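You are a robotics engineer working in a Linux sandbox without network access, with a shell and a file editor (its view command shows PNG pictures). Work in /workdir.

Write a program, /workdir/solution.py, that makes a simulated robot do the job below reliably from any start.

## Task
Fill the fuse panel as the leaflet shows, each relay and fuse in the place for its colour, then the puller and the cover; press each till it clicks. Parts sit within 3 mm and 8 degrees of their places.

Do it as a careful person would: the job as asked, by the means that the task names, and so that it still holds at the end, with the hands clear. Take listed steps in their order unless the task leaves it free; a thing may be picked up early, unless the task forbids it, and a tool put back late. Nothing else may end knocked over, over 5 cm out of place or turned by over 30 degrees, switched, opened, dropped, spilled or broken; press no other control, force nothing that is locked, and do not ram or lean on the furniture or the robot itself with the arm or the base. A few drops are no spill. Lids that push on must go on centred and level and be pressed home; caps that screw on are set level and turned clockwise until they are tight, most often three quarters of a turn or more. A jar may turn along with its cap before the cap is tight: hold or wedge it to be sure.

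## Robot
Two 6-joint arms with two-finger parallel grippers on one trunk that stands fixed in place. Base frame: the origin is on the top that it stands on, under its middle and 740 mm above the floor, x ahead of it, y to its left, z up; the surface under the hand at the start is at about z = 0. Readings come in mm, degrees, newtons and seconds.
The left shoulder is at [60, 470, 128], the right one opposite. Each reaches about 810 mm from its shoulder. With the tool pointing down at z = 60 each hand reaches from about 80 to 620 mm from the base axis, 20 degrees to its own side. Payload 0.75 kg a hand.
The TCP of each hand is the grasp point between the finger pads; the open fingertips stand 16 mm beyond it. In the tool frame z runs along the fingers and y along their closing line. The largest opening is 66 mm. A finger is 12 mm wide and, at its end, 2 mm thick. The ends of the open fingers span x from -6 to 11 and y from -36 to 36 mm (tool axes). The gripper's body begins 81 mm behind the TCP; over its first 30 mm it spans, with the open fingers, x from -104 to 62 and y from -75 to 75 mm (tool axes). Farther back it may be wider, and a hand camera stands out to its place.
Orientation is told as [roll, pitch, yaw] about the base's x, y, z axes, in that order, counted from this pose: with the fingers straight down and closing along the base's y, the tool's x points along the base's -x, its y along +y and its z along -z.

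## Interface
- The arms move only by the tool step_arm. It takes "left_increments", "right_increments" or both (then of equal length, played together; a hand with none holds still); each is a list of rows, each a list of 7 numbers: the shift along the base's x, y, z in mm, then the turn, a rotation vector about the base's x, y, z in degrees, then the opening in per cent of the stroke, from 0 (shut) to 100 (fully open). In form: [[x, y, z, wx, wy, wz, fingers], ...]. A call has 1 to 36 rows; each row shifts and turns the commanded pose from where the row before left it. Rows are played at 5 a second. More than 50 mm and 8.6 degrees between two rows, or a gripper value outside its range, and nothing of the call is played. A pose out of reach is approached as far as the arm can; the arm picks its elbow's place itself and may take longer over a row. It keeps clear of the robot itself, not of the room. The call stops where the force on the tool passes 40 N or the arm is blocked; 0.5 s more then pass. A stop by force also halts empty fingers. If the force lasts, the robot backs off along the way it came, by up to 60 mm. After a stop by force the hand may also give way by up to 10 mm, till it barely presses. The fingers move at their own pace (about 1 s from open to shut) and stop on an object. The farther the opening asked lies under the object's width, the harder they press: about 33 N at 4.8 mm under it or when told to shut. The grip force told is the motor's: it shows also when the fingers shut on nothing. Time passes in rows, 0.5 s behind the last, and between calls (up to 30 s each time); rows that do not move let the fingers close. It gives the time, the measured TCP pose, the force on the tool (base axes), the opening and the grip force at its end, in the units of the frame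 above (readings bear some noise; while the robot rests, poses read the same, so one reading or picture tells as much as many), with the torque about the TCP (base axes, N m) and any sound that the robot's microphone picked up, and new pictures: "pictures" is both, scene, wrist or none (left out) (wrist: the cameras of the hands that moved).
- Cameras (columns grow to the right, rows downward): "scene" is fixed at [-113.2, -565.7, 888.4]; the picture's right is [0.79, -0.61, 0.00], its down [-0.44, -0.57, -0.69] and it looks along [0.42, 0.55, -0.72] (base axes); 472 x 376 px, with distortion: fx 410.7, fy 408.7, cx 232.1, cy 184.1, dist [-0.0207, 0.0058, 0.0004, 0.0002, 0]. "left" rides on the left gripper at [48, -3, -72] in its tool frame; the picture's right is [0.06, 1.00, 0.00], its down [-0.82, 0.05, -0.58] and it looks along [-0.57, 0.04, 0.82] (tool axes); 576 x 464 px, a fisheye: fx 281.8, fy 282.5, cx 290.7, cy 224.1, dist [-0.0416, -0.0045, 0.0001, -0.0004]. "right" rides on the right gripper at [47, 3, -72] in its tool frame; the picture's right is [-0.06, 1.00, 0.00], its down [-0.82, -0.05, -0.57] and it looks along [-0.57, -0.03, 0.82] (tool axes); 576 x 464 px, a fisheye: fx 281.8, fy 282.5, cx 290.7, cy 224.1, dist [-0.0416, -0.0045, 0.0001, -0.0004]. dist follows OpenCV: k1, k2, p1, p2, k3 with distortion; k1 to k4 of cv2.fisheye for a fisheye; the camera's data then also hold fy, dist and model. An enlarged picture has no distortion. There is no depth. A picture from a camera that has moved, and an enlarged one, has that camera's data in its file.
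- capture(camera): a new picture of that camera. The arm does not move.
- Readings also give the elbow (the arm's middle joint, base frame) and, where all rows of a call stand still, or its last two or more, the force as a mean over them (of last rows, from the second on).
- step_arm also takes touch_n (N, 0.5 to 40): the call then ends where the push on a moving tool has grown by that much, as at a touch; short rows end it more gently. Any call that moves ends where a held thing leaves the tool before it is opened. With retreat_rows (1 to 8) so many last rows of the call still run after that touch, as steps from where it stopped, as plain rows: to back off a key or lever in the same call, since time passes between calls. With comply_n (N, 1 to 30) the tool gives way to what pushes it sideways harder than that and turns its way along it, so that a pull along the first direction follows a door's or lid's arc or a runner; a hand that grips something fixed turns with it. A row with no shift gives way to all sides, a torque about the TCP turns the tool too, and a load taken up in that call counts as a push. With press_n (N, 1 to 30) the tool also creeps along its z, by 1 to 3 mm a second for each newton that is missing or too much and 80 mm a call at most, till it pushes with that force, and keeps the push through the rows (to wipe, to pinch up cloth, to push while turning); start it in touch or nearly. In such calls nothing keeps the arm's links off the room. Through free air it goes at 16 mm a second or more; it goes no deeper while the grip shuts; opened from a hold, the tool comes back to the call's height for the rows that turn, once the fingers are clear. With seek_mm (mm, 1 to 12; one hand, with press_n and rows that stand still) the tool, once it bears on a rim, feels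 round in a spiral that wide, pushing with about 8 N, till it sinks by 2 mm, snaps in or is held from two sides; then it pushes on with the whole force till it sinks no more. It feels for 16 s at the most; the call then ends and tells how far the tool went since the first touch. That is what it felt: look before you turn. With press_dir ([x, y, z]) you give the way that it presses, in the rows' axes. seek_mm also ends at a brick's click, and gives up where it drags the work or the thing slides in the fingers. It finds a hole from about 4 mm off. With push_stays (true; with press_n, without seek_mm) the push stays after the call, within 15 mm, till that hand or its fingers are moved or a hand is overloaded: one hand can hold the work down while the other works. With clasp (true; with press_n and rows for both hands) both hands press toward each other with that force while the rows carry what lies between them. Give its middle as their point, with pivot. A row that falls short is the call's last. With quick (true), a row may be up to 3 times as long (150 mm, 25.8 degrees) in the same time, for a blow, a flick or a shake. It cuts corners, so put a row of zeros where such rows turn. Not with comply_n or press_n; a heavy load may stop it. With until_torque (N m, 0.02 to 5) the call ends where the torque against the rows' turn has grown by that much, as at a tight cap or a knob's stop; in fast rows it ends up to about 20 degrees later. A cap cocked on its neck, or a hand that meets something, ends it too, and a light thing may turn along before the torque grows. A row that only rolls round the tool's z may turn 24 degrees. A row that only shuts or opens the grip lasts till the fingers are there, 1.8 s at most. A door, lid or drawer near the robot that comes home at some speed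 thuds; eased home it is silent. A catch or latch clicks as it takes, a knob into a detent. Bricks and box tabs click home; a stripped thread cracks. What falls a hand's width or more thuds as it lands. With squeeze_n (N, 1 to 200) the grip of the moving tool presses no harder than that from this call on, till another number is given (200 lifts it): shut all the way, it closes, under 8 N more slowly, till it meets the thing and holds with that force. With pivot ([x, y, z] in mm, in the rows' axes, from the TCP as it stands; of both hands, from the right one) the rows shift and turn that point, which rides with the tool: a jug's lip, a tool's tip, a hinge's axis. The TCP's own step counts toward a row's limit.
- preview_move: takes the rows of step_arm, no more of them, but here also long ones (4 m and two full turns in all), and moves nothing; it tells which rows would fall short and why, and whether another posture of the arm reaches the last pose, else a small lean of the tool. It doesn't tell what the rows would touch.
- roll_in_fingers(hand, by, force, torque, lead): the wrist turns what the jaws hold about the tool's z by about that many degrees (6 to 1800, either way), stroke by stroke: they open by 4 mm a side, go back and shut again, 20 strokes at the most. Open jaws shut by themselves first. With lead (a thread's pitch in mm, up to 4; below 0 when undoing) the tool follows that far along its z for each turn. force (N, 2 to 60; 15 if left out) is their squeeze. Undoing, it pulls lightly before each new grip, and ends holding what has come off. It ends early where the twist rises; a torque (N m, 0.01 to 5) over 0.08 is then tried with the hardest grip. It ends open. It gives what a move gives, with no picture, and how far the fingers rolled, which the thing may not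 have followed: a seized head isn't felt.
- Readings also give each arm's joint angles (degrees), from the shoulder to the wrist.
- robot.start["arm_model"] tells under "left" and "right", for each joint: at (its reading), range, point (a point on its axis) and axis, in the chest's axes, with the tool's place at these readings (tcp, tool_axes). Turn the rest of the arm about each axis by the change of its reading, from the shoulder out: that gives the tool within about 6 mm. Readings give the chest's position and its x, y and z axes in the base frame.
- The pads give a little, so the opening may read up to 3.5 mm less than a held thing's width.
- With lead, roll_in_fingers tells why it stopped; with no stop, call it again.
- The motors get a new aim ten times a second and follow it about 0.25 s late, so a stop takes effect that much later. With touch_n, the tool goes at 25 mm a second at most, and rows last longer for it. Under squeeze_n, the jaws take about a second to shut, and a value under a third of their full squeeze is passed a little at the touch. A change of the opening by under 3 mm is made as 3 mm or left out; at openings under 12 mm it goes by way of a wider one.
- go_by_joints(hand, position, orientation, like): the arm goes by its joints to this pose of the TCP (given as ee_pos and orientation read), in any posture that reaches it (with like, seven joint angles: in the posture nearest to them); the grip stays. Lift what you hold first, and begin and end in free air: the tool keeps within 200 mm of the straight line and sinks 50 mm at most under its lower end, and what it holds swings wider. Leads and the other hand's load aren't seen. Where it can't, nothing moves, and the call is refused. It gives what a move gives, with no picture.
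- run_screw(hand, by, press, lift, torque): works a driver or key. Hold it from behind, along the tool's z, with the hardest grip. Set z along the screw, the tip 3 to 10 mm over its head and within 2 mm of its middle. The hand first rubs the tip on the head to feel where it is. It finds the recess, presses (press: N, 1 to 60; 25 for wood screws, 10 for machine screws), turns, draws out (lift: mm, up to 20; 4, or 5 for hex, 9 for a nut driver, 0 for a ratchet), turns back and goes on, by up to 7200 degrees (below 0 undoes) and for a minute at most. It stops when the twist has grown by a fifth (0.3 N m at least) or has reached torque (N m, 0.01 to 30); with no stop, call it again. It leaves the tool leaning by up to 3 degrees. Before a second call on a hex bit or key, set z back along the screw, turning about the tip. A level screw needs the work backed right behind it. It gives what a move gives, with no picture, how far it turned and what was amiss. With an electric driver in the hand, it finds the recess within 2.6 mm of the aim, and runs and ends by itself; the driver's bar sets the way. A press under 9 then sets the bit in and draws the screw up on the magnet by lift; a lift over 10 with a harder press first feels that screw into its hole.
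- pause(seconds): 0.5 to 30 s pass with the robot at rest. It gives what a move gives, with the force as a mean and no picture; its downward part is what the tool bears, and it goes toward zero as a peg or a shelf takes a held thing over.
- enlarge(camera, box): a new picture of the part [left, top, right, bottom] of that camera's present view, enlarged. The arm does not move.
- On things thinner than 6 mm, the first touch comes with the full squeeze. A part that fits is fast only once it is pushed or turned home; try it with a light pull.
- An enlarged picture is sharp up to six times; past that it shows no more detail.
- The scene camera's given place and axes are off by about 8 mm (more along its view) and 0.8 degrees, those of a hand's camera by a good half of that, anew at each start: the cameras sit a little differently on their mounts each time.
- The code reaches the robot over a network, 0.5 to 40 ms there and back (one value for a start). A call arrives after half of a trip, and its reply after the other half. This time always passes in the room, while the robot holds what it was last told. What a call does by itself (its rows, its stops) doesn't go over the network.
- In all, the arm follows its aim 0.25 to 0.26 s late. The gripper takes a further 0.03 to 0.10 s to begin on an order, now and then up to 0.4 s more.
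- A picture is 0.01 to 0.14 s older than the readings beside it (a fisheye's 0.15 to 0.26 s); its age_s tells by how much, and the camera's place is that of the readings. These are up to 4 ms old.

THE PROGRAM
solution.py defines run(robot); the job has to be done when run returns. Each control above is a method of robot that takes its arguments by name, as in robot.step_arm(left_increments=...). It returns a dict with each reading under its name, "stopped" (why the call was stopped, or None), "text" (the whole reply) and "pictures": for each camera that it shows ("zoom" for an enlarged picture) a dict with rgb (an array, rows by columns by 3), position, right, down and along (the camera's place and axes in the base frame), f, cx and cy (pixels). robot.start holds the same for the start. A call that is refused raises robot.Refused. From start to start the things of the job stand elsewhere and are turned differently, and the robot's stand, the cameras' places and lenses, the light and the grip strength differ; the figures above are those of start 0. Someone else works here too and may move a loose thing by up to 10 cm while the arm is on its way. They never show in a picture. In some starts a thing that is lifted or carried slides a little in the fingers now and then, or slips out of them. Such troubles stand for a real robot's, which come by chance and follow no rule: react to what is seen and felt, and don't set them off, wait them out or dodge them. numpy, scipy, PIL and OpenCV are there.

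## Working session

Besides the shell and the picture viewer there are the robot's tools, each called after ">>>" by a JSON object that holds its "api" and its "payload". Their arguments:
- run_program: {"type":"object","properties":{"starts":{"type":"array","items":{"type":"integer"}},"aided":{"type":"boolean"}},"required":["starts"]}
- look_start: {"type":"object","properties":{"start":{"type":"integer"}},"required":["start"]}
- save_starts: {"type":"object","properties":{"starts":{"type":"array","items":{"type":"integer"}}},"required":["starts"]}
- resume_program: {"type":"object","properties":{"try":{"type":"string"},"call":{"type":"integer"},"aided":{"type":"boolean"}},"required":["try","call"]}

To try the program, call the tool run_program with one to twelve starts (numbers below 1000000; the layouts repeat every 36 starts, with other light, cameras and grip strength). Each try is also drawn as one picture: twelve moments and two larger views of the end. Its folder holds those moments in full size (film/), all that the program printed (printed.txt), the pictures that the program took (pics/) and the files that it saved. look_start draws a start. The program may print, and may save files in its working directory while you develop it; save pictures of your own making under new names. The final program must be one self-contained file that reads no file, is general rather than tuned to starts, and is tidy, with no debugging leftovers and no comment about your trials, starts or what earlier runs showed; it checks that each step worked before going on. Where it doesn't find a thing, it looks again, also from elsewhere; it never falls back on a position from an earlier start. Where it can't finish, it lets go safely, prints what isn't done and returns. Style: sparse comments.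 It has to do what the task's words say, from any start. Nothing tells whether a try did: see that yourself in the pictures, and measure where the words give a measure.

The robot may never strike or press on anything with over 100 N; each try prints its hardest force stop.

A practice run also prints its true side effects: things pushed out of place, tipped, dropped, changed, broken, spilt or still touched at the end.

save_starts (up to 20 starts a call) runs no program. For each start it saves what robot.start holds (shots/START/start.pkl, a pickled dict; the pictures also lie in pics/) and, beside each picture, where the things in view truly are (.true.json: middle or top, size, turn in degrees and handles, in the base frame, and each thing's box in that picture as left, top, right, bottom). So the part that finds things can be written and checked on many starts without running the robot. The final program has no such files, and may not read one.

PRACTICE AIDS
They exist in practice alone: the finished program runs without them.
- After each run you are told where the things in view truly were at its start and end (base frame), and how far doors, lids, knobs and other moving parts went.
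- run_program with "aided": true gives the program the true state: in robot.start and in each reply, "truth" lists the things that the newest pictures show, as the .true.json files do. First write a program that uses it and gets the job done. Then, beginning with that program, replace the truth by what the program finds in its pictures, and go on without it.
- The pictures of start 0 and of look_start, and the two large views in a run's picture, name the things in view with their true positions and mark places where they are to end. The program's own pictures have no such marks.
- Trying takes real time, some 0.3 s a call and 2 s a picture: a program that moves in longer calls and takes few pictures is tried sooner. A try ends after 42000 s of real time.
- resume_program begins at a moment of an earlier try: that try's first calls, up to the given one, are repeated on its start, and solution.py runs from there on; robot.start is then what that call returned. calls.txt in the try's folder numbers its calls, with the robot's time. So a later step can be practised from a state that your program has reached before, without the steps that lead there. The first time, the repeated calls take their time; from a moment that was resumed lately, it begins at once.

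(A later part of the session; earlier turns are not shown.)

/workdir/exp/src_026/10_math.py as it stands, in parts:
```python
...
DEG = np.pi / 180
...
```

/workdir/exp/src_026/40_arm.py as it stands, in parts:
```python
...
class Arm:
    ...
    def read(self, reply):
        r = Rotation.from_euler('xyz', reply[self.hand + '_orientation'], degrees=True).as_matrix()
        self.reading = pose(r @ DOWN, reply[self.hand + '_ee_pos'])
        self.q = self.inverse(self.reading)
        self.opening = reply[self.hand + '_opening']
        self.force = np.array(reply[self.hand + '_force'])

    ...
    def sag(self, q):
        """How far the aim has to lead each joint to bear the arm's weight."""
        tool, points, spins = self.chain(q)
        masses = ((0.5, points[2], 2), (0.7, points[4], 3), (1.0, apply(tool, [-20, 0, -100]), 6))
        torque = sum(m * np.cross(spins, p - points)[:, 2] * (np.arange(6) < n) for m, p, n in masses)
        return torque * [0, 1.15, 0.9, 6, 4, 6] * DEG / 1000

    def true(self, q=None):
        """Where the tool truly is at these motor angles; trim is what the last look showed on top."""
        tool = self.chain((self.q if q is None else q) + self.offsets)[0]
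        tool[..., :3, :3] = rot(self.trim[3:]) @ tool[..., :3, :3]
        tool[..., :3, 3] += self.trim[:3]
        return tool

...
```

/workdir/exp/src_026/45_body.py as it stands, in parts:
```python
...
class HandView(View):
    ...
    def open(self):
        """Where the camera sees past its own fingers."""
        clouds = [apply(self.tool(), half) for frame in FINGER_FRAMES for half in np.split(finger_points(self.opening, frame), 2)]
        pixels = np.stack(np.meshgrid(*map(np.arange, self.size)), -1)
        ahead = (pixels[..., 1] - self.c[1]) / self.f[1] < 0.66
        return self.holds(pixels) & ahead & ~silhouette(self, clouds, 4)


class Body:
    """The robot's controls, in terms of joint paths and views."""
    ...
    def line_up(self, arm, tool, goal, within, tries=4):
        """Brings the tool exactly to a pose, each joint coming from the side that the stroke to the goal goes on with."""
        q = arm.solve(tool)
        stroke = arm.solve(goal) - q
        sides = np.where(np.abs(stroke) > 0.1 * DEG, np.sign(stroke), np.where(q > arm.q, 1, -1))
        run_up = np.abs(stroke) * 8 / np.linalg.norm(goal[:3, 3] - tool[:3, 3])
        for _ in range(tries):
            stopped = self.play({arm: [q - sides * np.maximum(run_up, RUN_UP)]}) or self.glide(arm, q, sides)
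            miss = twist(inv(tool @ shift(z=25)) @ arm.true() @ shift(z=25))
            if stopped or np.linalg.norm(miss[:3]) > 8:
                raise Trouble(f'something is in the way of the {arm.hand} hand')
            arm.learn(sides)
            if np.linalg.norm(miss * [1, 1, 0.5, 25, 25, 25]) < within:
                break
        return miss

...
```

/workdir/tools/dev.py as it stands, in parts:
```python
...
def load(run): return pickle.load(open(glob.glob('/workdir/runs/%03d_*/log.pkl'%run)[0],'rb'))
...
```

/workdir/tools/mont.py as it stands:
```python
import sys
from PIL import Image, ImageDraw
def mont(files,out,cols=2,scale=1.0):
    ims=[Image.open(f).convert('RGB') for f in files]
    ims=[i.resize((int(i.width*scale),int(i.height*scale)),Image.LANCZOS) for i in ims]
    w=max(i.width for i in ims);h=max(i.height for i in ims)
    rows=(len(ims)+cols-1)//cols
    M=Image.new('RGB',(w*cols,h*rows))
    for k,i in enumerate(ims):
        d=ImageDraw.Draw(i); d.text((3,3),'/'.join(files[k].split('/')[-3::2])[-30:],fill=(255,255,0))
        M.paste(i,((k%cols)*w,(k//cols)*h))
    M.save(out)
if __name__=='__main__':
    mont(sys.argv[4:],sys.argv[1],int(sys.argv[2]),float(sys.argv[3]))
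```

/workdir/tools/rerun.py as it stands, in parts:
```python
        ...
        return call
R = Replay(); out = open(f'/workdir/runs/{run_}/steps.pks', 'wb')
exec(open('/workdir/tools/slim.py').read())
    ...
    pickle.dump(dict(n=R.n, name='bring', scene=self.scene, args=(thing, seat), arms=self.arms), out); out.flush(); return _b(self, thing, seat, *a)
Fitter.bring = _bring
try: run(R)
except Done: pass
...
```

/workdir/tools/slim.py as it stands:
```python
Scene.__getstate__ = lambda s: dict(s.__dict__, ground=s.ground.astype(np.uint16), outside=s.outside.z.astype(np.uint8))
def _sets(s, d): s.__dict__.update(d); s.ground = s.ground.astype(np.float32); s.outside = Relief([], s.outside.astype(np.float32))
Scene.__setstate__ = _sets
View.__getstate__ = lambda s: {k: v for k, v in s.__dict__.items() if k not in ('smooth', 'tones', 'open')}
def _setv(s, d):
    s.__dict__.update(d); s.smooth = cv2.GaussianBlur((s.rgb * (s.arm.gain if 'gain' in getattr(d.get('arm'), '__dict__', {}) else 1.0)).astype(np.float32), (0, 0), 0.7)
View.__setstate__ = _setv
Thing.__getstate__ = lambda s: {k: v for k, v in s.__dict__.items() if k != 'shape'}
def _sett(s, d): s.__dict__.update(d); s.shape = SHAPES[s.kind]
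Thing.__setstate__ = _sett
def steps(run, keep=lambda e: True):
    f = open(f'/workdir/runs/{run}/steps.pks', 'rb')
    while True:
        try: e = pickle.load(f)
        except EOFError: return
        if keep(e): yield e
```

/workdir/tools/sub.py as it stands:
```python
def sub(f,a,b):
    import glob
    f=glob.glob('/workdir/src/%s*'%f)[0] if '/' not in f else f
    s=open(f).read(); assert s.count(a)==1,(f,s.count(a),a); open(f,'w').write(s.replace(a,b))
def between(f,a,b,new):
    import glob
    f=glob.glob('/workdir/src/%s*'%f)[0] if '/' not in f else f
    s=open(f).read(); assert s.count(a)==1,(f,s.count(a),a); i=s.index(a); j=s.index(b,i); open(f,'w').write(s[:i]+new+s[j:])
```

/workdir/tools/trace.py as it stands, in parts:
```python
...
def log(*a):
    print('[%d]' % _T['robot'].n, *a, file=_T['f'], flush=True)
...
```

>>> {"api": "run_program", "payload": {"starts": [15,16,48,54,39,46]}}

```text
start 15: the program ran to its end; ended at 1119 s after 772 calls; force stops 0; side effects: none; picture: runs/026_start15/film.png
truly, at the start (base frame, mm): cube relay middle [448.0, 120.0, 14.0], turned 97.0 degrees; cube relay middle [156.0, 4.0, 14.0], turned 59.0 degrees; cube relay middle [457.0, -209.0, 14.0], turned 154.0 degrees; slim relay middle [171.0, -108.0, 8.0], turned -123.0 degrees; slim relay middle [89.0, -191.0, 8.0], turned -155.0 degrees; maxi fuse middle [452.0, 189.0, 4.0], turned -137.0 degrees; maxi fuse middle [188.0, 211.0, 4.0], turned 57.0 degrees; maxi fuse middle [423.0, 43.0, 4.0], turned 157.0 degrees; maxi fuse middle [313.0, 128.0, 4.0], turned -13.0 degrees; maxi fuse middle [432.0, -21.0, 4.0], turned 73.0 degrees; maxi fuse middle [447.0, -79.0, 4.0], turned 71.0 degrees; maxi fuse middle [167.0, 301.0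, 4.0], turned 142.0 degrees; maxi fuse middle [228.0, -7.0, 4.0], turned 7.0 degrees; fuse puller middle [381.0, -256.0, 25.0], turned -90.0 degrees; panel cover middle [391.0, 390.0, 38.0], turned 174.0 degrees; spare fuse middle [325.0, 168.0, 21.0], turned -90.0 degrees
truly, at the end (base frame, mm): cube relay middle [343.0, 57.0, 52.0], turned -90.0 degrees; cube relay middle [343.0, 18.0, 52.0], turned -90.0 degrees; cube relay middle [343.0, -21.0, 52.0], turned -90.0 degrees; slim relay middle [343.0, -53.0, 52.0], turned -89.0 degrees; slim relay middle [343.0, -78.0, 52.0], turned -89.0 degrees; maxi fuse middle [289.0, 62.0, 50.0], turned -90.0 degrees; maxi fuse middle [289.0, -48.0, 50.0], turned 90.0 degrees; maxi fuse middle [289.0, 18.0, 50.0], turned -90.0 degrees; maxi fuse middle [289.0, -4.0, 50.0], turned 90.0 degrees; maxi fuse middle [289.0, -26.0, 50.0], turned 90.0 degrees; maxi fuse middle [289.0, 40.0, 50.0], turned 90.0 degrees; maxi fuse middle [289.0, -70.0, 50.0], turned -90.0 degrees; maxi fuse middle [289.0, -92.0, 50.0], turned 90.0 degrees; fuse puller middle [343.0, -100.0, 53.0], turned -90.0 degrees; panel cover middle [315.0, -15.0, 62.0], turned 90.0 degrees; filter element middle [255.0, -470.0, 31.0], turned -90.0 degrees

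start 16: the program ran to its end; ended at 1263 s after 805 calls; force stops 0; side effects: none; picture: runs/026_start16/film.png
truly, at the start (base frame, mm): cube relay middle [188.0, 159.0, 14.0], turned -65.0 degrees; cube relay middle [453.0, 29.0, 14.0], turned -30.0 degrees; cube relay middle [360.0, -37.0, 14.0], turned -87.0 degrees; slim relay middle [188.0, 17.0, 8.0], turned -158.0 degrees; slim relay middle [326.0, -198.0, 8.0], turned 65.0 degrees; maxi fuse middle [107.0, 254.0, 4.0], turned -42.0 degrees; maxi fuse middle [168.0, 102.0, 4.0], turned -166.0 degrees; maxi fuse middle [444.0, 119.0, 4.0], turned -109.0 degrees; maxi fuse middle [460.0, 205.0, 4.0], turned -172.0 degrees; maxi fuse middle [415.0, 253.0, 4.0], turned 177.0 degrees; maxi fuse middle [270.0, 272.0, 8.0], turned -83.0 degrees; maxi fuse middle [194.0, 297.0, 4.0], turned 128.0 degrees; maxi fuse middle [451.0, 384.0, 4.0], turned -62.0 degrees; fuse puller middle [375.0, -162.0, 25.0], turned -97.0 degrees; panel cover middle [469.0, 555.0, 38.0], turned 2.0 degrees; filter cap middle [365.0, -300.0, 47.0], turned -90.0 degrees
truly, at the end (base frame, mm): cube relay middle [343.0, 207.0, 53.0], turned -90.0 degrees; cube relay middle [343.0, 168.0, 52.0], turned -90.0 degrees; cube relay middle [343.0, 129.0, 53.0], turned -90.0 degrees; slim relay middle [343.0, 97.0, 52.0], turned -90.0 degrees; slim relay middle [343.0, 72.0, 52.0], turned -90.0 degrees; maxi fuse middle [289.0, 212.0, 50.0], turned 90.0 degrees; maxi fuse middle [289.0, 190.0, 50.0], turned -90.0 degrees; maxi fuse middle [289.0, 168.0, 50.0], turned -90.0 degrees; maxi fuse middle [289.0, 146.0, 50.0], turned -90.0 degrees; maxi fuse middle [289.0, 124.0, 50.0], turned -90.0 degrees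; maxi fuse middle [289.0, 102.0, 50.0], turned -90.0 degrees; maxi fuse middle [289.0, 80.0, 50.0], turned -90.0 degrees; maxi fuse middle [289.0, 58.0, 50.0], turned 90.0 degrees; fuse puller middle [343.0, 50.0, 53.0], turned 89.0 degrees; panel cover middle [315.0, 135.0, 62.0], turned -90.0 degrees; filter element middle [255.0, -320.0, 31.0], turned -90.0 degrees
black cube: it does not lie as expected

start 48: the program ran to its end; ended at 1132 s after 747 calls; force stops 0; side effects: none; picture: runs/026_start48/film.png
truly, at the start (base frame, mm): cube relay middle [467.0, -66.0, 14.0], turned 124.0 degrees; cube relay middle [420.0, -160.0, 14.0], turned -90.0 degrees; cube relay middle [139.0, -22.0, 14.0], turned 132.0 degrees; slim relay middle [175.0, 77.0, 8.0], turned -45.0 degrees; slim relay middle [125.0, -95.0, 8.0], turned 70.0 degrees; maxi fuse middle [399.0, -49.0, 4.0], turned 173.0 degrees; maxi fuse middle [260.0, 128.0, 7.0], turned 90.0 degrees; maxi fuse middle [422.0, 68.0, 4.0], turned 119.0 degrees; maxi fuse middle [498.0, 326.0, 4.0], turned 104.0 degrees; maxi fuse middle [469.0, 150.0, 4.0], turned 47.0 degrees; maxi fuse middle [66.0, 102.0, 4.0], turned -136.0 degrees; maxi fuse middle [306.0, 129.0, 4.0], turned -7.0 degrees; maxi fuse middle [219.0, -53.0, 4.0], turned 99.0 degrees; fuse puller middle [317.0, -264.0, 25.0], turned -75.0 degrees; panel cover middle [256.0, 390.0, 38.0], turned -113.0 degrees; spare fuse middle [325.0, 168.0, 21.0], turned -90.0 degrees
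truly, at the end (base frame, mm): cube relay middle [343.0, 57.0, 53.0], turned -90.0 degrees; cube relay middle [343.0, 18.0, 52.0], turned -90.0 degrees; cube relay middle [343.0, -21.0, 53.0], turned -89.0 degrees; slim relay middle [343.0, -53.0, 53.0], turned -89.0 degrees; slim relay middle [343.0, -78.0, 52.0], turned -89.0 degrees; maxi fuse middle [289.0, 62.0, 50.0], turned -90.0 degrees; maxi fuse middle [289.0, -48.0, 50.0], turned -90.0 degrees; maxi fuse middle [289.0, 18.0, 50.0], turned -90.0 degrees; maxi fuse middle [289.0, -4.0, 50.0], turned 90.0 degrees; maxi fuse middle [289.0, -26.0, 50.0], turned 90.0 degrees; maxi fuse middle [289.0, 40.0, 50.0], turned -90.0 degrees; maxi fuse middle [289.0, -70.0, 50.0], turned 90.0 degrees; maxi fuse middle [289.0, -92.0, 50.0], turned -90.0 degrees; fuse puller middle [343.0, -100.0, 53.0], turned 90.0 degrees; panel cover middle [315.0, -15.0, 62.0], turned 90.0 degrees; relay carrier middle [255.0, -254.0, 8.0], turned -75.0 degrees

start 54: the program ran to its end; ended at 1208 s after 818 calls; force stops 0; side effects: none; picture: runs/026_start54/film.png
truly, at the start (base frame, mm): cube relay middle [101.0, 12.0, 14.0], turned 17.0 degrees; cube relay middle [406.0, -340.0, 14.0], turned 32.0 degrees; cube relay middle [114.0, -143.0, 14.0], turned 165.0 degrees; slim relay middle [424.0, -97.0, 8.0], turned 7.0 degrees; slim relay middle [380.0, -47.0, 8.0], turned 60.0 degrees; maxi fuse middle [107.0, 85.0, 4.0], turned -80.0 degrees; maxi fuse middle [171.0, 53.0, 4.0], turned -107.0 degrees; maxi fuse middle [44.0, 89.0, 4.0], turned 179.0 degrees; maxi fuse middle [135.0, 165.0, 4.0], turned -123.0 degrees; maxi fuse middle [284.0, 442.0, 4.0], turned 17.0 degrees; maxi fuse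 middle [416.0, 100.0, 4.0], turned -179.0 degrees; maxi fuse middle [287.0, 113.0, 9.0], turned 95.0 degrees; maxi fuse middle [209.0, 122.0, 6.0], turned 92.0 degrees; fuse puller middle [312.0, -309.0, 25.0], turned -111.0 degrees; panel cover middle [293.0, 338.0, 38.0], turned 0.0 degrees; spare fuse middle [275.0, 168.0, 21.0], turned -90.0 degrees
truly, at the end (base frame, mm): cube relay middle [293.0, -21.0, 53.0], turned -89.0 degrees; cube relay middle [293.0, 18.0, 52.0], turned -89.0 degrees; cube relay middle [293.0, 57.0, 52.0], turned -89.0 degrees; slim relay middle [293.0, -53.0, 52.0], turned -89.0 degrees; slim relay middle [293.0, -78.0, 53.0], turned -89.0 degrees; maxi fuse middle [239.0, -70.0, 50.0], turned 90.0 degrees; maxi fuse middle [239.0, 40.0, 50.0], turned 90.0 degrees; maxi fuse middle [239.0, 18.0, 50.0], turned -90.0 degrees; maxi fuse middle [239.0, -4.0, 50.0], turned -90.0 degrees; maxi fuse middle [239.0, -26.0, 50.0], turned 90.0 degrees; maxi fuse middle [239.0, -48.0, 50.0], turned -90.0 degrees; maxi fuse middle [239.0, 62.0, 50.0], turned -90.0 degrees; maxi fuse middle [239.0, -92.0, 50.0], turned -90.0 degrees; fuse puller middle [293.0, -100.0, 53.0], turned -89.0 degrees; panel cover middle [265.0, -15.0, 62.0], turned 90.0 degrees; relay carrier middle [270.0, -264.0, 8.0], turned -111.0 degrees
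blue fuse: it does not lie as expected

start 39: the program ran to its end; ended at 1103 s after 757 calls; force stops 0; side effects: none; picture: runs/026_start39/film.png
truly, at the start (base frame, mm): cube relay middle [449.0, -41.0, 14.0], turned 119.0 degrees; cube relay middle [227.0, -291.0, 14.0], turned 13.0 degrees; cube relay middle [348.0, -171.0, 14.0], turned -49.0 degrees; slim relay middle [472.0, -140.0, 8.0], turned 40.0 degrees; slim relay middle [461.0, 24.0, 8.0], turned 155.0 degrees; maxi fuse middle [228.0, 148.0, 4.0], turned -93.0 degrees; maxi fuse middle [456.0, 138.0, 4.0], turned -61.0 degrees; maxi fuse middle [269.0, 350.0, 4.0], turned -145.0 degrees; maxi fuse middle [212.0, -33.0, 4.0], turned 155.0 degrees; maxi fuse middle [204.0, 24.0, 4.0], turned -159.0 degrees; maxi fuse middle [134.0, 64.0, 4.0], turned 36.0 degrees; maxi fuse middle [56.0, 118.0, 4.0], turned -169.0 degrees; maxi fuse middle [478.0, 236.0, 4.0], turned 91.0 degrees; fuse puller middle [243.0, -202.0, 25.0], turned -108.0 degrees; panel cover middle [310.0, 465.0, 38.0], turned -3.0 degrees; spare fuse middle [325.0, 218.0, 21.0], turned -90.0 degrees
truly, at the end (base frame, mm): cube relay middle [343.0, 29.0, 52.0], turned -90.0 degrees; cube relay middle [343.0, 68.0, 52.0], turned -90.0 degrees; cube relay middle [343.0, 107.0, 52.0], turned -90.0 degrees; slim relay middle [343.0, -3.0, 53.0], turned -90.0 degrees; slim relay middle [343.0, -28.0, 53.0], turned -90.0 degrees; maxi fuse middle [289.0, 112.0, 50.0], turned 90.0 degrees; maxi fuse middle [289.0, 2.0, 50.0], turned 90.0 degrees; maxi fuse middle [289.0, 68.0, 50.0], turned -90.0 degrees; maxi fuse middle [289.0, 46.0, 50.0], turned -90.0 degrees; maxi fuse middle [289.0, 24.0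, 50.0], turned -90.0 degrees; maxi fuse middle [289.0, 90.0, 50.0], turned 90.0 degrees; maxi fuse middle [289.0, -20.0, 50.0], turned -90.0 degrees; maxi fuse middle [289.0, -42.0, 50.0], turned -90.0 degrees; fuse puller middle [343.0, -50.0, 53.0], turned -91.0 degrees; panel cover middle [315.0, 35.0, 62.0], turned 90.0 degrees; filter element middle [255.0, -420.0, 31.0], turned -90.0 degrees

start 46: the program ran to its end; ended at 1420 s after 975 calls; force stops 1, the hardest at 45 N; side effects: none; picture: runs/026_start46/film.png
truly, at the start (base frame, mm): cube relay middle [202.0, -80.0, 14.0], turned 72.0 degrees; cube relay middle [466.0, -68.0, 14.0], turned 61.0 degrees; cube relay middle [433.0, -243.0, 14.0], turned 129.0 degrees; slim relay middle [196.0, 18.0, 8.0], turned -129.0 degrees; slim relay middle [204.0, -147.0, 8.0], turned -67.0 degrees; maxi fuse middle [472.0, 242.0, 4.0], turned -41.0 degrees; maxi fuse middle [404.0, 115.0, 4.0], turned 9.0 degrees; maxi fuse middle [439.0, -153.0, 4.0], turned -158.0 degrees; maxi fuse middle [121.0, 63.0, 4.0], turned -169.0 degrees; maxi fuse middle [405.0, -30.0, 4.0], turned 98.0 degrees; maxi fuse middle [270.0, 103.0, 12.0], turned -158.0 degrees; maxi fuse middle [202.0, 245.0, 4.0], turned -77.0 degrees; maxi fuse middle [466.0, 88.0, 4.0], turned 52.0 degrees; fuse puller middle [275.0, -307.0, 25.0], turned -112.0 degrees; panel cover middle [363.0, 425.0, 38.0], turned 179.0 degrees; spare fuse middle [325.0, 168.0, 21.0], turned -90.0 degrees
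truly, at the end (base frame, mm): cube relay middle [343.0, 57.0, 52.0], turned -90.0 degrees; cube relay middle [343.0, 18.0, 52.0], turned -89.0 degrees; cube relay middle [343.0, -21.0, 53.0], turned -90.0 degrees; slim relay middle [343.0, -53.0, 53.0], turned -91.0 degrees; slim relay middle [343.0, -78.0, 52.0], turned -91.0 degrees; maxi fuse middle [289.0, 62.0, 50.0], turned 90.0 degrees; maxi fuse middle [289.0, 40.0, 50.0], turned -90.0 degrees; maxi fuse middle [289.0, 18.0, 50.0], turned -90.0 degrees; maxi fuse middle [289.0, -92.0, 50.0], turned -90.0 degrees; maxi fuse middle [289.0, -26.0, 50.0], turned -90.0 degrees; maxi fuse middle [289.0, -48.0, 50.0], turned -90.0 degrees; maxi fuse middle [289.0, -70.0, 50.0], turned 90.0 degrees; maxi fuse middle [289.0, -4.0, 50.0], turned 90.0 degrees; fuse puller middle [343.0, -100.0, 53.0], turned -90.0 degrees; panel cover middle [315.0, -15.0, 62.0], turned -90.0 degrees; relay carrier middle [233.0, -262.0, 8.0], turned -113.0 degrees
yellow fuse: the yellow fuse slipped out of the left hand
yellow fuse: it is not to be made out between the fingers
the yellow fuse slipped out of the left hand
yellow fuse: the yellow fuse slipped out of the left hand
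yellow fuse: it does not lie as expected
yellow fuse: the yellow fuse slipped out of the left hand
yellow fuse: the yellow fuse slipped out of the left hand
yellow fuse: the yellow fuse slipped out of the left hand
yellow fuse: the left hand was stopped: stopped in row 4 (left hand): the force on the tool passed its limit at 45 N (the readings are from after the stop); the commanded pose is now the measured one
clear cover: it does not lie as expected
clear cover: something is in the way of the left hand
```

```bash
cd /workdir; sed -n '/INSTALL 6/,/INSTALL 7/p;/INSTALL 10/,/INSTALL 11/p' runs/026_start46/trace.txt | grep -E "INSTALL|pick|grip|TROUBLE|STOPPED|behold|look_in|set down|survey" | cut -c1-150 | head -70; sed -n '/INSTALL 14/,$p' runs/026_start46/trace.txt | cut -c1-150 | head -34
```

```text
[377] INSTALL 6 ('fuse', 'yellow', -26, 55) t=587 real=558 wait=529
[380]   pick yellow[277, 107, 10]0.85 left axis 2 open+10 tilt 0 skew 0
[382]     fit behold left 0.87 n163 [-0.7 -0.7  0.5  0.1  0.  -0.1]
[386]     grip left 0.0 35.4 9.8 [-1.6  0.9  7.8]
[388]     fit look_in_hand left 0.67 n66 [-3.3  1.   0.6  0.3 -2.8  4.1]
[388]     fit look_in_hand left 0.64 n61 [-8.3  1.3  0.1 -0.7 -1.6 -6.1]
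[388]   set down [187.8  -5.8  16.9]
[389] TROUBLE the yellow fuse slipped out of the left hand
[395]   pick yellow[400, 116, 4]0.92 left axis 0 open+4 tilt 10 skew 0
[398]     fit behold left 0.87 n146 [-0.5 -0.3  1.9  0.1 -0.   0.3]
[402]     grip left 0.0 27.5 32.5 [0.3 1.4 3.8]
[404]     fit look_in_hand left 0.89 n130 [-0.1 -2.  -1.4  2.9  0.2  0.2]
[406]     fit look_in_hand left 0.88 n132 [ 0.2 -0.4 -0.1 -1.7 -1.2  1.6]
[415]     grip right 0.0 7.0 32.7 [-1.6 -5.5  1.1]
[420]     fit look_in_hand right 0.98 n112 [ 0.3  0.2  1.   0.7  2.3 -0.3]
[423]     fit look_in_hand right 0.97 n112 [ 0.3  0.   0.3  0.1 -0.3 -0.1]
[436] INSTALL 7 ('fuse', 'blue', -26, 33) t=679 real=644 wait=612
[591] INSTALL 10 ('fuse', 'yellow', -26, -33) t=886 real=841 wait=802
[602]   pick yellow[279, 107, 11]0.77 left axis 2 open+10 tilt 7 skew 0
[604]     fit behold left 0.90 n148 [-0.5  3.8 -4.1  5.6 -2.8  2.4]
[610]     grip left 0.0 35.4 9.6 [ 1.4 -0.3  3.4]
[612]     fit look_in_hand left 0.46 n63 [-0.7  1.7  0.7 -0.3 -2.1  0.2]
[612]     fit look_in_hand left 0.45 n59 [ 6.4  4.3  0.9 -0.2 -2.2  6. ]
[612] TROUBLE it is not to be made out between the fingers
[619]   pick yellow[277, 108, 10]0.89 left axis 2 open+10 tilt 0 skew 0
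[621]     fit behold left 0.72 n140 [-0.2  1.6 -0.3 -0.2 -3.2  0.1]
[625]     grip left 0.0 32.9 9.7 [ 2.4 -2.4  4.4]
[627]     STOPPED stopped in row 5 (left hand): the held thing left the tool; the commanded pose is now the measured one
[627] TROUBLE the yellow fuse slipped out of the left hand
[633]   pick yellow[276, 107, 11]0.82 left axis 2 open+10 tilt 3 skew 0
[635]     fit behold left 0.64 n113 [-1.6  1.2  0.4 -0.1  0.6  0.2]
[635] TROUBLE it does not lie as expected
[640]   pick yellow[278, 107, 14]0.88 left axis 2 open+17 tilt 3 skew 20
[642]     fit behold left 0.88 n187 [-1.9  2.8 -0.9  1.   0.4 -2.4]
[646]     grip left 0.0 37.0 9.6 [ 1.  -3.5  6.7]
[648]     fit look_in_hand left 0.62 n82 [ 1.6 -2.3  0.6  1.4  0.6  0.9]
[648]     fit look_in_hand left 0.66 n83 [-7.2  6.2 -0.3 -0.2 -0.4 -6. ]
[648]   set down [187.2 -14.3  17.6]
[649] TROUBLE the yellow fuse slipped out of the left hand
[660]   pick yellow[275, 106, 16]0.79 left axis 2 open+17 tilt 13 skew 20
[662]     fit behold left 0.88 n179 [ 0.9  2.   2.3 -1.2 -0.1  0.8]
[666]     grip left 0.0 32.1 9.7 [-0.2  2.2  2.4]
[668]     STOPPED stopped in row 4 (left hand): the held thing left the tool; the commanded pose is now the measured one
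[668] TROUBLE the yellow fuse slipped out of the left hand
[674]   pick yellow[274, 107, 18]0.97 left axis 0 open+2 tilt 23 skew 0
[677]     fit behold left 0.73 n84 [-0.2  1.4 -4.5 -3.6  0.6 -0.5]
[681]     grip left 0.0 28.1 32.9 [ 2.4 -1.   8.7]
[683]     STOPPED stopped in row 5 (left hand): the held thing left the tool; the commanded pose is now the measured one
[683] TROUBLE the yellow fuse slipped out of the left hand
[693]   pick yellow[272, 106, 22]0.96 left axis 1 open+13 tilt 25 skew 10
[695]     fit behold left 0.84 n148 [ 1.6  6.8 -2.5  1.4  1.3 -0.7]
[699]     grip left 0.0 6.8 32.6 [ 2.1 -0.6  6.1]
[701]     STOPPED stopped in row 4 (left hand): the force on the tool passed its limit at 45 N (the readings are from after the stop); the commanded p
[701] TROUBLE the left hand was stopped: stopped in row 4 (left hand): the force on the tool passed its limit at 45 N (the readings are from after the
[702]   set down [195.1 -18.   37.5]
[712]   pick yellow[145, 1, 4]0.93 left axis 0 open+10 tilt 0 skew 0
[715]     fit behold left 0.95 n157 [ 1.   2.4 -1.3  0.2 -0.3  0. ]
[719]     grip left 0.0 27.5 33.0 [-0.8 -3.3  9.1]
[721]     fit look_in_hand left 0.93 n139 [ 0.2  0.3 -0.1  3.9 -0.2 -0.5]
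[723]     fit look_in_hand left 0.91 n134 [-0.2  0.1 -0.1  0.1  0.2  0.4]
[730]     grip right 0.0 7.8 33.5 [-3.7 -7.5 -0.9]
[735]     fit look_in_hand right 0.98 n114 [-2.2 -0.5  0.5 -1.7  1.4 -0.6]
[737]     fit look_in_hand right 0.90 n104 [-0.2  0.2  0.   0.2  1.   1. ]
[754] INSTALL 11 ('fuse', 'orange', -26, -55) t=1142 real=1052 wait=1000
[882] INSTALL 14 ('cover', 'clear', 0, 0) t=1317 real=1221 wait=1164
[882]   examine clear[363, 425, 29]0.96
[885]     fit sight left 0.81 n33 [ 0.5  0.9 -1.2  0.1 -0.1  0. ]
[885]     fit fit_cover left 0.97 n373 [-0.5 -0.5  0.1 -0.4  0.3  0.1]
[885]   pick clear[364, 425, 29]0.97 left axis 0 open+10 tilt 0 skew 0
[887]     fit behold left 0.36 n67 [ 0.8  2.4  0.9 -0.2  0.3  0.3]
[887] TROUBLE it does not lie as expected
[887]   recover
[889]   examine clear[364, 425, 29]0.97
[891]     fit sight left 0.81 n150 [ 10.9   5.  -11.3   1.1   0.    1.1]
[891]     fit fit_cover left 0.46 n239 [-8.7  4.6  1.9 -0.7  1.7 -0.7]
[891]   examine clear[300, 419, 29]0.46
[894]     fit sight left 0.00 n0 [0. 0. 0. 0. 0. 0.]
[894]     fit fit_cover left 0.89 n472 [ 7.9  4.4 -2.1 -0.   0.2  0.5]
[894]   pick clear[295, 427, 29]0.89 left axis 0 open+10 tilt 0 skew 0
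[896]     fit behold left 0.95 n178 [-0.7 -2.9  0.  -0.5  0.3  0.4]
[898]     line_up [-0.2 -1.   0.6]
[900]     grip left 0.0 15.4 33.2 [-1.1  1.   2.1]
[902]     fit look_in_hand left 0.93 n222 [-0.   0.6  1.6  0.   0.   0. ]
[902]   plug in left axis 0 depth 15.6 yaw 90
[905]     fit look_in_hand left 0.78 n191 [-0.2  0.6 -0.3 -0.2 -0.   0. ]
[906]     fit sight left 0.70 n381 [ 0.1  0.3  0.8 -0.3  0.3  0.1]
[908] TROUBLE something is in the way of the left hand
[908]   recover
[909]   set down [300.8 426.3  77.7]
[916]   examine clear[298, 426, 30]0.90
[918]     fit sight left 0.69 n98 [-1.2 -1.5  3.3 -0.4 -0.2 -0.1]
[918]     fit fit_cover left 0.97 n368 [ 1.2  0.7 -1.7  0.1  0.  -0.3]
[918]   pick clear[299, 425, 29]0.97 left axis 0 open+10 tilt 0 skew 0
[920]     fit behold left 0.96 n183 [-1.1 -0.9 -0.   0.5 -0.3  0.3]
[922]     line_up [ 0.   0.2 -0.3]
[924]     grip left 0.0 15.4 33.2 [ 0.7 -0.3  5.8]
[926]     fit look_in_hand left 0.92 n221 [ 0.1 -0.   1.6  0.1 -0.   0.2]
[926]   plug in left axis 0 depth 15.6 yaw 90
```

```bash
cd /workdir && cat > exp/l1.py <<'EOF'
import sys,pickle,numpy as np
run,a,b=sys.argv[1],int(sys.argv[2]),int(sys.argv[3]); h=sys.argv[4] if len(sys.argv)>4 else 'left'
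f=open(f'/workdir/runs/{run}/log.pks','rb'); pickle.load(f)
while True:
    e=pickle.load(f)
    if e['n']>b: break
    if e['n']<a: continue
    r=e['reply']; kw={k:(len(v) if 'incr' in k else np.round(v,1).tolist() if k in('position','orientation') else v) for k,v in e['kw'].items() if k!='like'}
    print(e['n'],e['name'],kw,r.get(h+'_ee_pos'),r.get(h+'_orientation'),r.get(h+'_force'),r.get(h+'_opening'),r.get('stopped'),r.get('heard'))
EOF
python3 exp/l1.py 026_start46 903 909 | cut -c1-330; sed -n '/^\[926\]   plug/,$p' runs/026_start46/trace.txt | cut -c1-150; python3 tools/mont.py v/a.jpg 3 0.7 runs/026_start46/t0{604,612,642,677,695,906}_*.jpg
```

```text
903 step_arm {'left_increments': 36} [315.3, -12.1, 161.8] [-0.5, -0.9, 86.2] [-8.0, 15.0, -6.7] 15.4 None None
904 step_arm {'left_increments': 4} [315.1, -11.0, 112.5] [-0.2, -1.4, 85.9] [8.7, -16.6, -0.1] 15.4 None None
905 capture {'camera': 'left'} None None None None None None
906 capture {'camera': 'left'} None None None None None None
907 step_arm {'left_increments': 1} [314.3, -12.5, 111.8] [-0.5, -1.7, 86.2] [-6.5, 14.2, -5.2] 15.4 None None
908 go_by_joints {'hand': 'left', 'position': [317.4, -12.0, 127.3], 'orientation': [-1.1, 1.1, 85.8]} [315.5, -12.0, 102.4] [0.0, -1.2, 85.9] [7.2, -15.9, -1.1] 15.4 None None
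909 step_arm {'left_increments': 3} [314.4, -10.8, 141.2] [0.2, -1.2, 85.9] [-7.9, 14.4, -6.9] 15.4 None None
[926]   plug in left axis 0 depth 15.6 yaw 90
[929]     fit look_in_hand left 0.81 n196 [-0.5 -0.2 -5.8  0.1  0.3 -0. ]
[930]     fit sight left 0.64 n373 [ 0.3  0.1  0.5 -0.4  0.3  0.1]
[938]     line_up [-0.5 -0.   2.4]
[940]     fit sight left 0.67 n409 [-0.1  0.3  0.   0.1  0.  -0.1]
[942]     push 6 [-0.1  0.1  1.1 -0.2  0.  -0.1] [ 2.3 -4.6  3.5] [] 
[943]     push 12 [-0.2  0.1  0.9 -0.2  0.   0. ] [ 3.5 -5.4  8.2] [] 
[944]     push 19 [ 0.  -0.6 -0.2 -0.3 -0.1 -0.1] [ 0.   1.4 10.1] ['snap'] 
[945]     push 26 [ 0.  -0.9 -0.2 -0.4 -0.1  0. ] [-1.2  3.3 16.1] ['snap'] 
[946]     push 0 [-0.1 -1.2 -0.2 -0.5 -0.2 -0.1] [-1.7  2.3 -5.6] ['snap'] 
[948]   plugged True
[949] END real=1305
```

View /workdir/v/a.jpg

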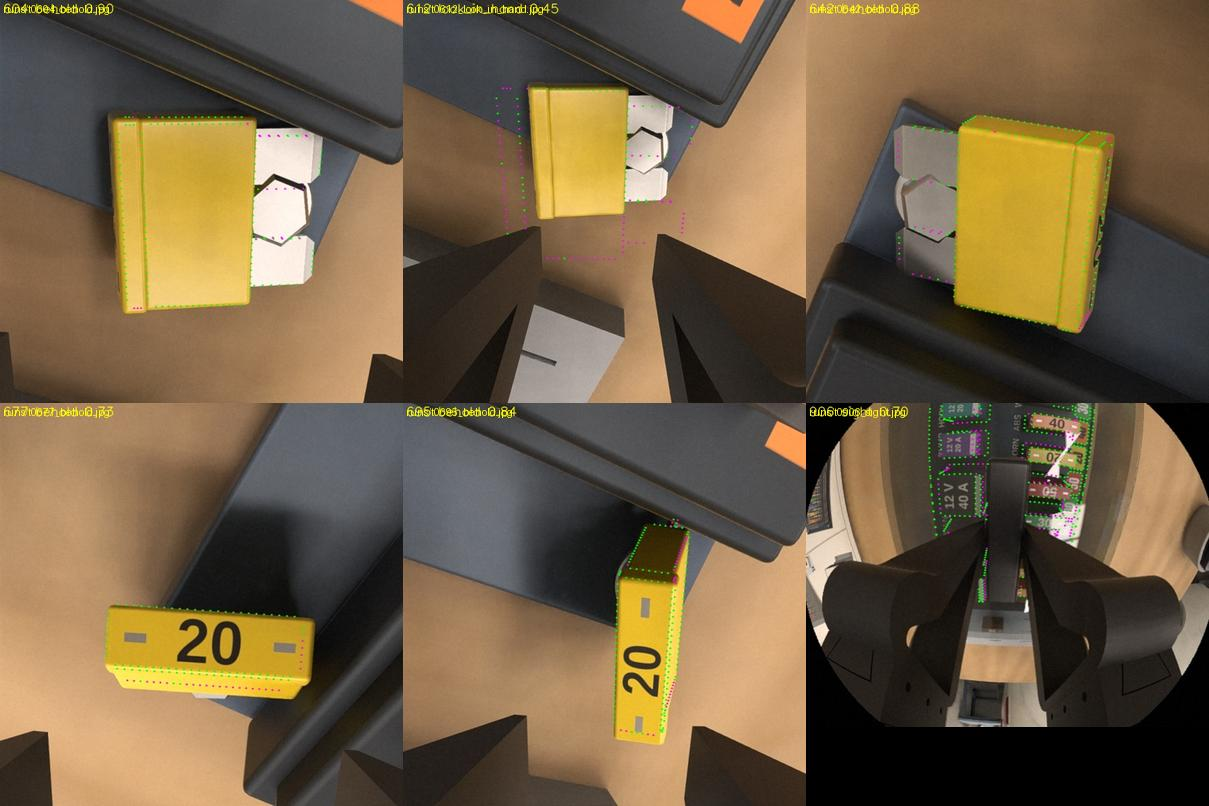

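```bash
cd /workdir && sed -e 's/^hook(Scene.*$//' -e 's/^Fitter.bring = _bring//' -e "s#open(f'/workdir/runs/{run_}/steps.pks', 'wb')#None#" -e 's/^try: run(R)/exec(open(sys.argv[4]).read())\ntry: run(R)/' tools/rerun.py > tools/rerun2.py && cat > exp/h1.py <<'EOF'
np.set_printoptions(precision=1,suppress=True,linewidth=170)
_g=Body.glide
def glide(s,arm,q,sides=None):
    r=_g(s,arm,q,sides)
    if R.n>890: print(R.n,'want',arm.true(q)[:3,3],'got',arm.true()[:3,3],'dq',(arm.q-q)/DEG,'sides',sides,'slack',arm.slack.mean(0)/DEG,'sag',arm.sag(q)/DEG)
    return r
Body.glide=glide
EOF
time python3 tools/rerun2.py 026_start46 src_026 945 exp/h1.py
```

```text
yellow fuse: the yellow fuse slipped out of the left hand
yellow fuse: it is not to be made out between the fingers
the yellow fuse slipped out of the left hand
yellow fuse: the yellow fuse slipped out of the left hand
yellow fuse: it does not lie as expected
yellow fuse: the yellow fuse slipped out of the left hand
yellow fuse: the yellow fuse slipped out of the left hand
yellow fuse: the yellow fuse slipped out of the left hand
yellow fuse: the left hand was stopped: stopped in row 4 (left hand): the force on the tool passed its limit at 45 N (the readings are from after the stop); the commanded pose is now the measured one
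clear cover: it does not lie as expected
898 want [300.6 426.4  97.7] got [300.8 425.6  97.2] dq [ 0.   0.   0.1 -0.3 -0.3 -0.1] sides [ 1.  1.  1. -1. -1.  1.] slack [ 0.  -0.1 -0.1 -0.1 -0.1  0. ] sag [ 0.  -0.5 -0.4  0.  -0.1 -0. ]
908 want [317.6 -10.7 113.2] got [317.9 -10.2 105.1] dq [-0.   0.6  0.4  0.2 -0.4  0. ] sides [ 1. -1.  1. -1. -1.  1.] slack [ 0.  -0.1 -0.1 -0.  -0.   0. ] sag [ 0.  -1.2 -0.4  0.1  0.1  0. ]
clear cover: something is in the way of the left hand
922 want [300.6 426.4  97.7] got [300.5 426.6  98.1] dq [ 0.2 -0.2  0.1 -0.3 -0.1  0.4] sides [ 1.  1.  1. -1. -1.  1.] slack [ 0.  -0.1 -0.1 -0.  -0.   0. ] sag [ 0.  -0.5 -0.4  0.  -0.1 -0. ]
932 want [317.6  -9.8 118.8] got [316.5 -10.4 112.9] dq [-0.2  0.6 -0.   0.2 -0.  -0.1] sides [ 1. -1.  1. -1. -1.  1.] slack [-0.  -0.  -0.1  0.1  0.  -0.1] sag [ 0.  -1.2 -0.4  0.1  0.1  0. ]
934 want [317.6  -9.8 118.8] got [317.3  -9.6 114.1] dq [-0.   0.6 -0.3  0.   0.3 -0.3] sides [ 1. -1.  1. -1. -1.  1.] slack [ 0.  -0.2 -0.1 -0.   0.  -0.1] sag [ 0.  -1.2 -0.4  0.1  0.1  0. ]
936 want [317.6  -9.8 118.8] got [318.1  -9.2 115.9] dq [ 0.   0.4 -0.1  0.1  0.2 -0.1] sides [ 1. -1.  1. -1. -1.  1.] slack [ 0.  -0.4 -0.  -0.  -0.1  0. ] sag [ 0.  -1.2 -0.4  0.1  0.1  0. ]
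938 want [317.6  -9.8 118.8] got [317.6  -9.3 116.3] dq [ 0.  -0.   0.5  0.  -0.4 -0.2] sides [ 1. -1.  1. -1. -1.  1.] slack [ 0.  -0.6  0.  -0.  -0.2  0.1] sag [ 0.  -1.2 -0.4  0.1  0.1  0. ]
replayed to 946
real	1m15.910s
user	1m21.378s
sys	0m0.860s
```

```bash
cd /workdir && cat > exp/p1.py <<'EOF'
exec(open('/workdir/tools/sub.py').read())
sub('45',"if stopped or np.linalg.norm(miss[:3]) > 8:","if stopped or np.linalg.norm([*miss[:2], min(miss[2], 0)]) > 8:")
EOF
python3 exp/p1.py; grep -H -E "TROUBLE|plugged False|press home" runs/02[2-6]*/trace.txt | grep -v -E "start10/|start46/|023_" | sed -E 's#runs/##; s#/trace.txt##' | cut -c1-100 | awk '{k=$1; $1=""; gsub(/^ +/,""); split(k,a,":"); printf "%s %s; ", (a[1]==p? a[2] : "\n" a[1] " " a[2]), $0; p=a[1]}'; echo; python3 - <<'EOF'
import re,glob,numpy as np
num=lambda s:[float(x) for x in re.findall(r'-?\d+\.?\d*',s)]
for f in sorted(glob.glob('/workdir/runs/02[4-9]_*/trace.txt')):
    if 'start10/' in f or 'start46' in f: continue
    L=open(f).read().split('\n'); o=[]
    for i,l in enumerate(L):
        if 'look_in_hand' in l and 'look_in_hand' not in L[i+1]:
            d=np.array(num(l.split('[')[2]))
            if np.abs(d[:3]).max()>4 or np.abs(d[3:]).max()>8: o.append(l.split(']')[0][1:]+':'+str(d.round().astype(int).tolist()).replace(' ',''))
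    if o: print(f.split('/')[-2],*o)
EOF
```

```text
022_start1 [267] plugged False; 
022_start11 [639] plugged False; 
022_start13 [213] TROUBLE it sits badly in the fingers; [233] TROUBLE it sits badly in the fingers; [245] TROUBLE it does not lie as expected; [499] TROUBLE it does not lie as expected; 
022_start2 [277] plugged False; [718] plugged False; [736] press home; 
022_start3 [134] TROUBLE it does not lie as expected; [760] press home; [774] TROUBLE it did not click; [813] TROUBLE it does not lie as expected; [869] TROUBLE it does not lie as expected; [926] TROUBLE it does not lie as expected; 
022_start4 [172] TROUBLE it does not lie as expected; 
024_start6 [421] TROUBLE it does not lie as expected; [734] plugged False; 
024_start8 [646] TROUBLE something is in the way of the left hand; [656] TROUBLE something is in the way of the left hand; 
024_start9 [39] TROUBLE it does not lie as expected; 
025_start17 [39] TROUBLE it does not lie as expected; [749] plugged False; [777] plugged False; [791] plugged False; 
025_start18 [413] TROUBLE it sits badly in the fingers; [431] TROUBLE it sits badly in the fingers; [449] TROUBLE it sits badly in the fingers; [467] TROUBLE the fingers missed it; [582] TROUBLE the left hand was stopped: stopped in row 2 (left hand): the force on the; [796] plugged False; 
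025_start19 [751] plugged False; 
026_start16 [39] TROUBLE it does not lie as expected; 
026_start54 [458] TROUBLE it does not lie as expected; 
024_start6 734:[-3,0,-5,1,8,0]
024_start7 197:[1,-7,0,-11,-1,0]
025_start12 533:[0,2,0,-1,-1,-18]
025_start14 726:[0,0,-7,0,0,0]
025_start17 59:[0,-4,-2,-2,0,0] 163:[6,-1,3,-1,-5,-8]
025_start18 413:[1,1,5,-2,-3,2]
026_start54 205:[0,4,3,14,0,0] 314:[0,-6,4,2,1,-1] 316:[1,-5,2,-6,1,0] 330:[0,-2,2,-15,1,-1] 581:[-2,0,-1,0,8,0]
```

```bash
cd /workdir && for r in 025_start17 025_start18 025_start19; do echo $r; sed -n '/INSTALL 13/,/INSTALL 14/p' runs/$r/trace.txt | grep -E "pick|look_in|push|plug|set down|behold" | cut -c1-110; done; for r in runs/026_* runs/025_start{9,12,14}; do echo $r $(sed -n '/INSTALL 13/,/INSTALL 14/p' $r/trace.txt | grep -E "push (6|12|19) " | sed -E 's/.*push ([0-9]+) \[ *([-0-9.]+) +([-0-9.]+) +([-0-9.]+) .*/\1:\2,\3,\4/'); done
```

```text
025_start17
[720]   pick white[380, -108, 25]0.75 right axis 0 open+10 tilt 10 skew 0
[722]     fit behold right 0.96 n51 [ 0.1 -0.1  1.8 -0.1 -0.   0.7]
[730]     fit look_in_hand right 0.89 n87 [ 0.1 -0.4 -1.3 -0.5 -0.2 -0.2]
[730]   plug in right axis 0 depth 16.7 yaw 90
[733]     fit look_in_hand right 0.85 n76 [-0.1 -0.2 -0.8 -0.   0.1  0. ]
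[746]     push 6 [-1.   2.9 11.4  1.  -0.2  0.4] [-5.3 -8.7  6.7] [] 
[747]     push 12 [-1.   2.8 11.4  1.  -0.2  0.4] [ 3.3  6.2 18. ] [] 
[748]     push 0 [-1.2  3.4 11.3  1.1 -0.2  0.4] [ 0.7 -0.3 -0.9] [] 
[749]   plugged False
[749]   plug in right axis 0 depth 15.9 yaw 90
[751]     fit look_in_hand right 0.87 n75 [-0.1 -0.1 -0.4 -0.   0.1  0.1]
[774]     push 6 [ 2.   0.7 11.2  0.8 -0.3 -0. ] [-3.7 -6.7  8.2] [] 
[775]     push 12 [ 2.1  0.5 11.2  0.7 -0.6  0. ] [ 3.6  6.8 16.2] [] 
[776]     push 0 [ 1.7 -0.4 11.   0.5 -0.5  0. ] [-2.7 -4.7 -2.1] [] 
[777]   plugged False
[777]   plug in right axis 0 depth 15.5 yaw 90
[779]     fit look_in_hand right 0.87 n77 [-0.  -0.1 -0.2 -0.  -0.  -0.1]
[788]     push 6 [-0.7  0.8 10.5  0.2 -0.  -0.1] [-4.2 -9.4 11.7] [] 
[789]     push 12 [-0.6  0.8 10.5  0.3 -0.1 -0. ] [ 0.9  1.4 19. ] [] 
[790]     push 0 [-1.3 -0.  10.8  0.1  0.1  0. ] [0.9 2.2 0. ] [] 
[791]   plugged False
[791]   plug in right axis 0 depth 15.3 yaw 90
[793]     fit look_in_hand right 0.88 n68 [-0.1 -0.3 -0.2 -0.4  0.1  0.1]
[802]     push 6 [-0.7 -1.3 -1.1 -0.   0.3 -0. ] [3.8 6.1 5.4] [] 
[803]     push 12 [-0.7 -1.3 -1.2 -0.   0.2  0.1] [4.3 6.6 8.7] [] 
[804]     push 19 [-0.3 -1.4 -2.3 -0.2  0.1  0.1] [-1.6 -1.  11.6] ['snap'] 
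[805]     push 0 [-0.3 -1.3 -2.3 -0.2  0.1  0.2] [ 0.3 -2.  -2.5] ['snap'] 
[807]   plugged True
025_start18
[774]   pick white[308, -315, 25]0.75 right axis 0 open+10 tilt 2 skew 0
[776]     fit behold right 0.86 n96 [-0.1  1.8 -3.4  0.8 -0.3 -0.1]
[782]     fit look_in_hand right 0.85 n144 [-0.7  1.9  1.2  0.3  0.7  0.2]
[782]   plug in right axis 0 depth 19.2 yaw 89
[784]     fit look_in_hand right 0.89 n144 [ 0.2 -1.1  2.3  0.8  0.1  0. ]
[793]     push 6 [-0.1  0.8 11.7  0.6 -0.3  0. ] [-3.5 -3.6 18.9] [] 
[794]     push 12 [-0.4  0.7 11.5  0.5 -0.7  0.3] [-6.  -7.3 22.5] [] 
[795]     push 0 [-0.4  0.7 11.7  0.5 -0.7  0.3] [-0.7 -2.  -0.3] [] 
[796]   plugged False
[796]   plug in right axis 0 depth 21.5 yaw 89
[798]     fit look_in_hand right 0.79 n116 [ 0.5 -0.2 -0.  -0.4 -0.6  0.1]
[809]     push 6 [-0.1 -0.1  1.1  0.1 -0.3 -0.1] [-1.1  0.7  4.7] [] 
[810]     push 12 [-0.2  0.2 -0.1 -0.1 -0.5  0.3] [-2.2 -0.3  9.2] ['snap'] 
[811]     push 0 [-0.2  0.1  0.  -0.1 -0.5  0.3] [0.3 0.3 0. ] ['snap'] 
[813]   plugged True
025_start19
[768]   pick white[348, -172, 26]0.75 right axis 0 open+10 tilt 0 skew 0
[770]     fit behold right 0.82 n105 [-0.6 -0.7  0.5 -0.6  0.7 -0.2]
[776]     fit look_in_hand right 0.86 n141 [-0.5  1.4  0.3  0.5  1.2 -0.2]
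[776]   plug in right axis 0 depth 18.2 yaw 89
[778]     fit look_in_hand right 0.91 n158 [ 0.  -0.  -0.1  0.1  0.  -0.2]
[785]     push 6 [ 0.   0.1  2.2  0.4 -0.1 -0.3] [0.7 0.1 7.8] [] 
[786]     push 12 [ 0.1 -0.3  1.2  0.5  0.2 -0.5] [ 0.9 -0.9 11.7] ['snap'] 
[787]     push 0 [ 0.1 -0.1  1.1  0.6  0.2 -0.4] [ 0.7  1.5 -1. ] ['snap'] 
[789]   plugged True
runs/026_start15 6:0.6,0.3,2.4 12:0.3,0.1,1.5 19:0.4,0.,1.4
runs/026_start16 6:-0.4,0.2,2.1 12:-0.3,-0.2,1.4 19:-0.4,-0.2,1.3
runs/026_start39 6:0.2,0.4,1.2 12:0.,0.7,0.4 19:0.,0.8,0.3
runs/026_start46 6:0.3,0.4,2.3 12:-0.3,0.4,1.1 19:-0.5,0.5,1.1
runs/026_start48 6:0.4,0.5,1.3 12:0.1,0.2,0.1 19:0.2,0.2,0.1
runs/026_start54 6:-0.1,0.2,2. 12:-0.1,0.2,1.9 19:-0.1,-0.,0.9
runs/025_start9 6:0.3,-0.5,0.9 12:0.,-0.,0.2
runs/025_start12 6:0.2,0.3,1.2 12:0.3,0.2,1.1 19:0.6,0.1,-0.2
runs/025_start14 6:-0.1,0.1,0.9 12:-0.4,-0.2,-0.1
```

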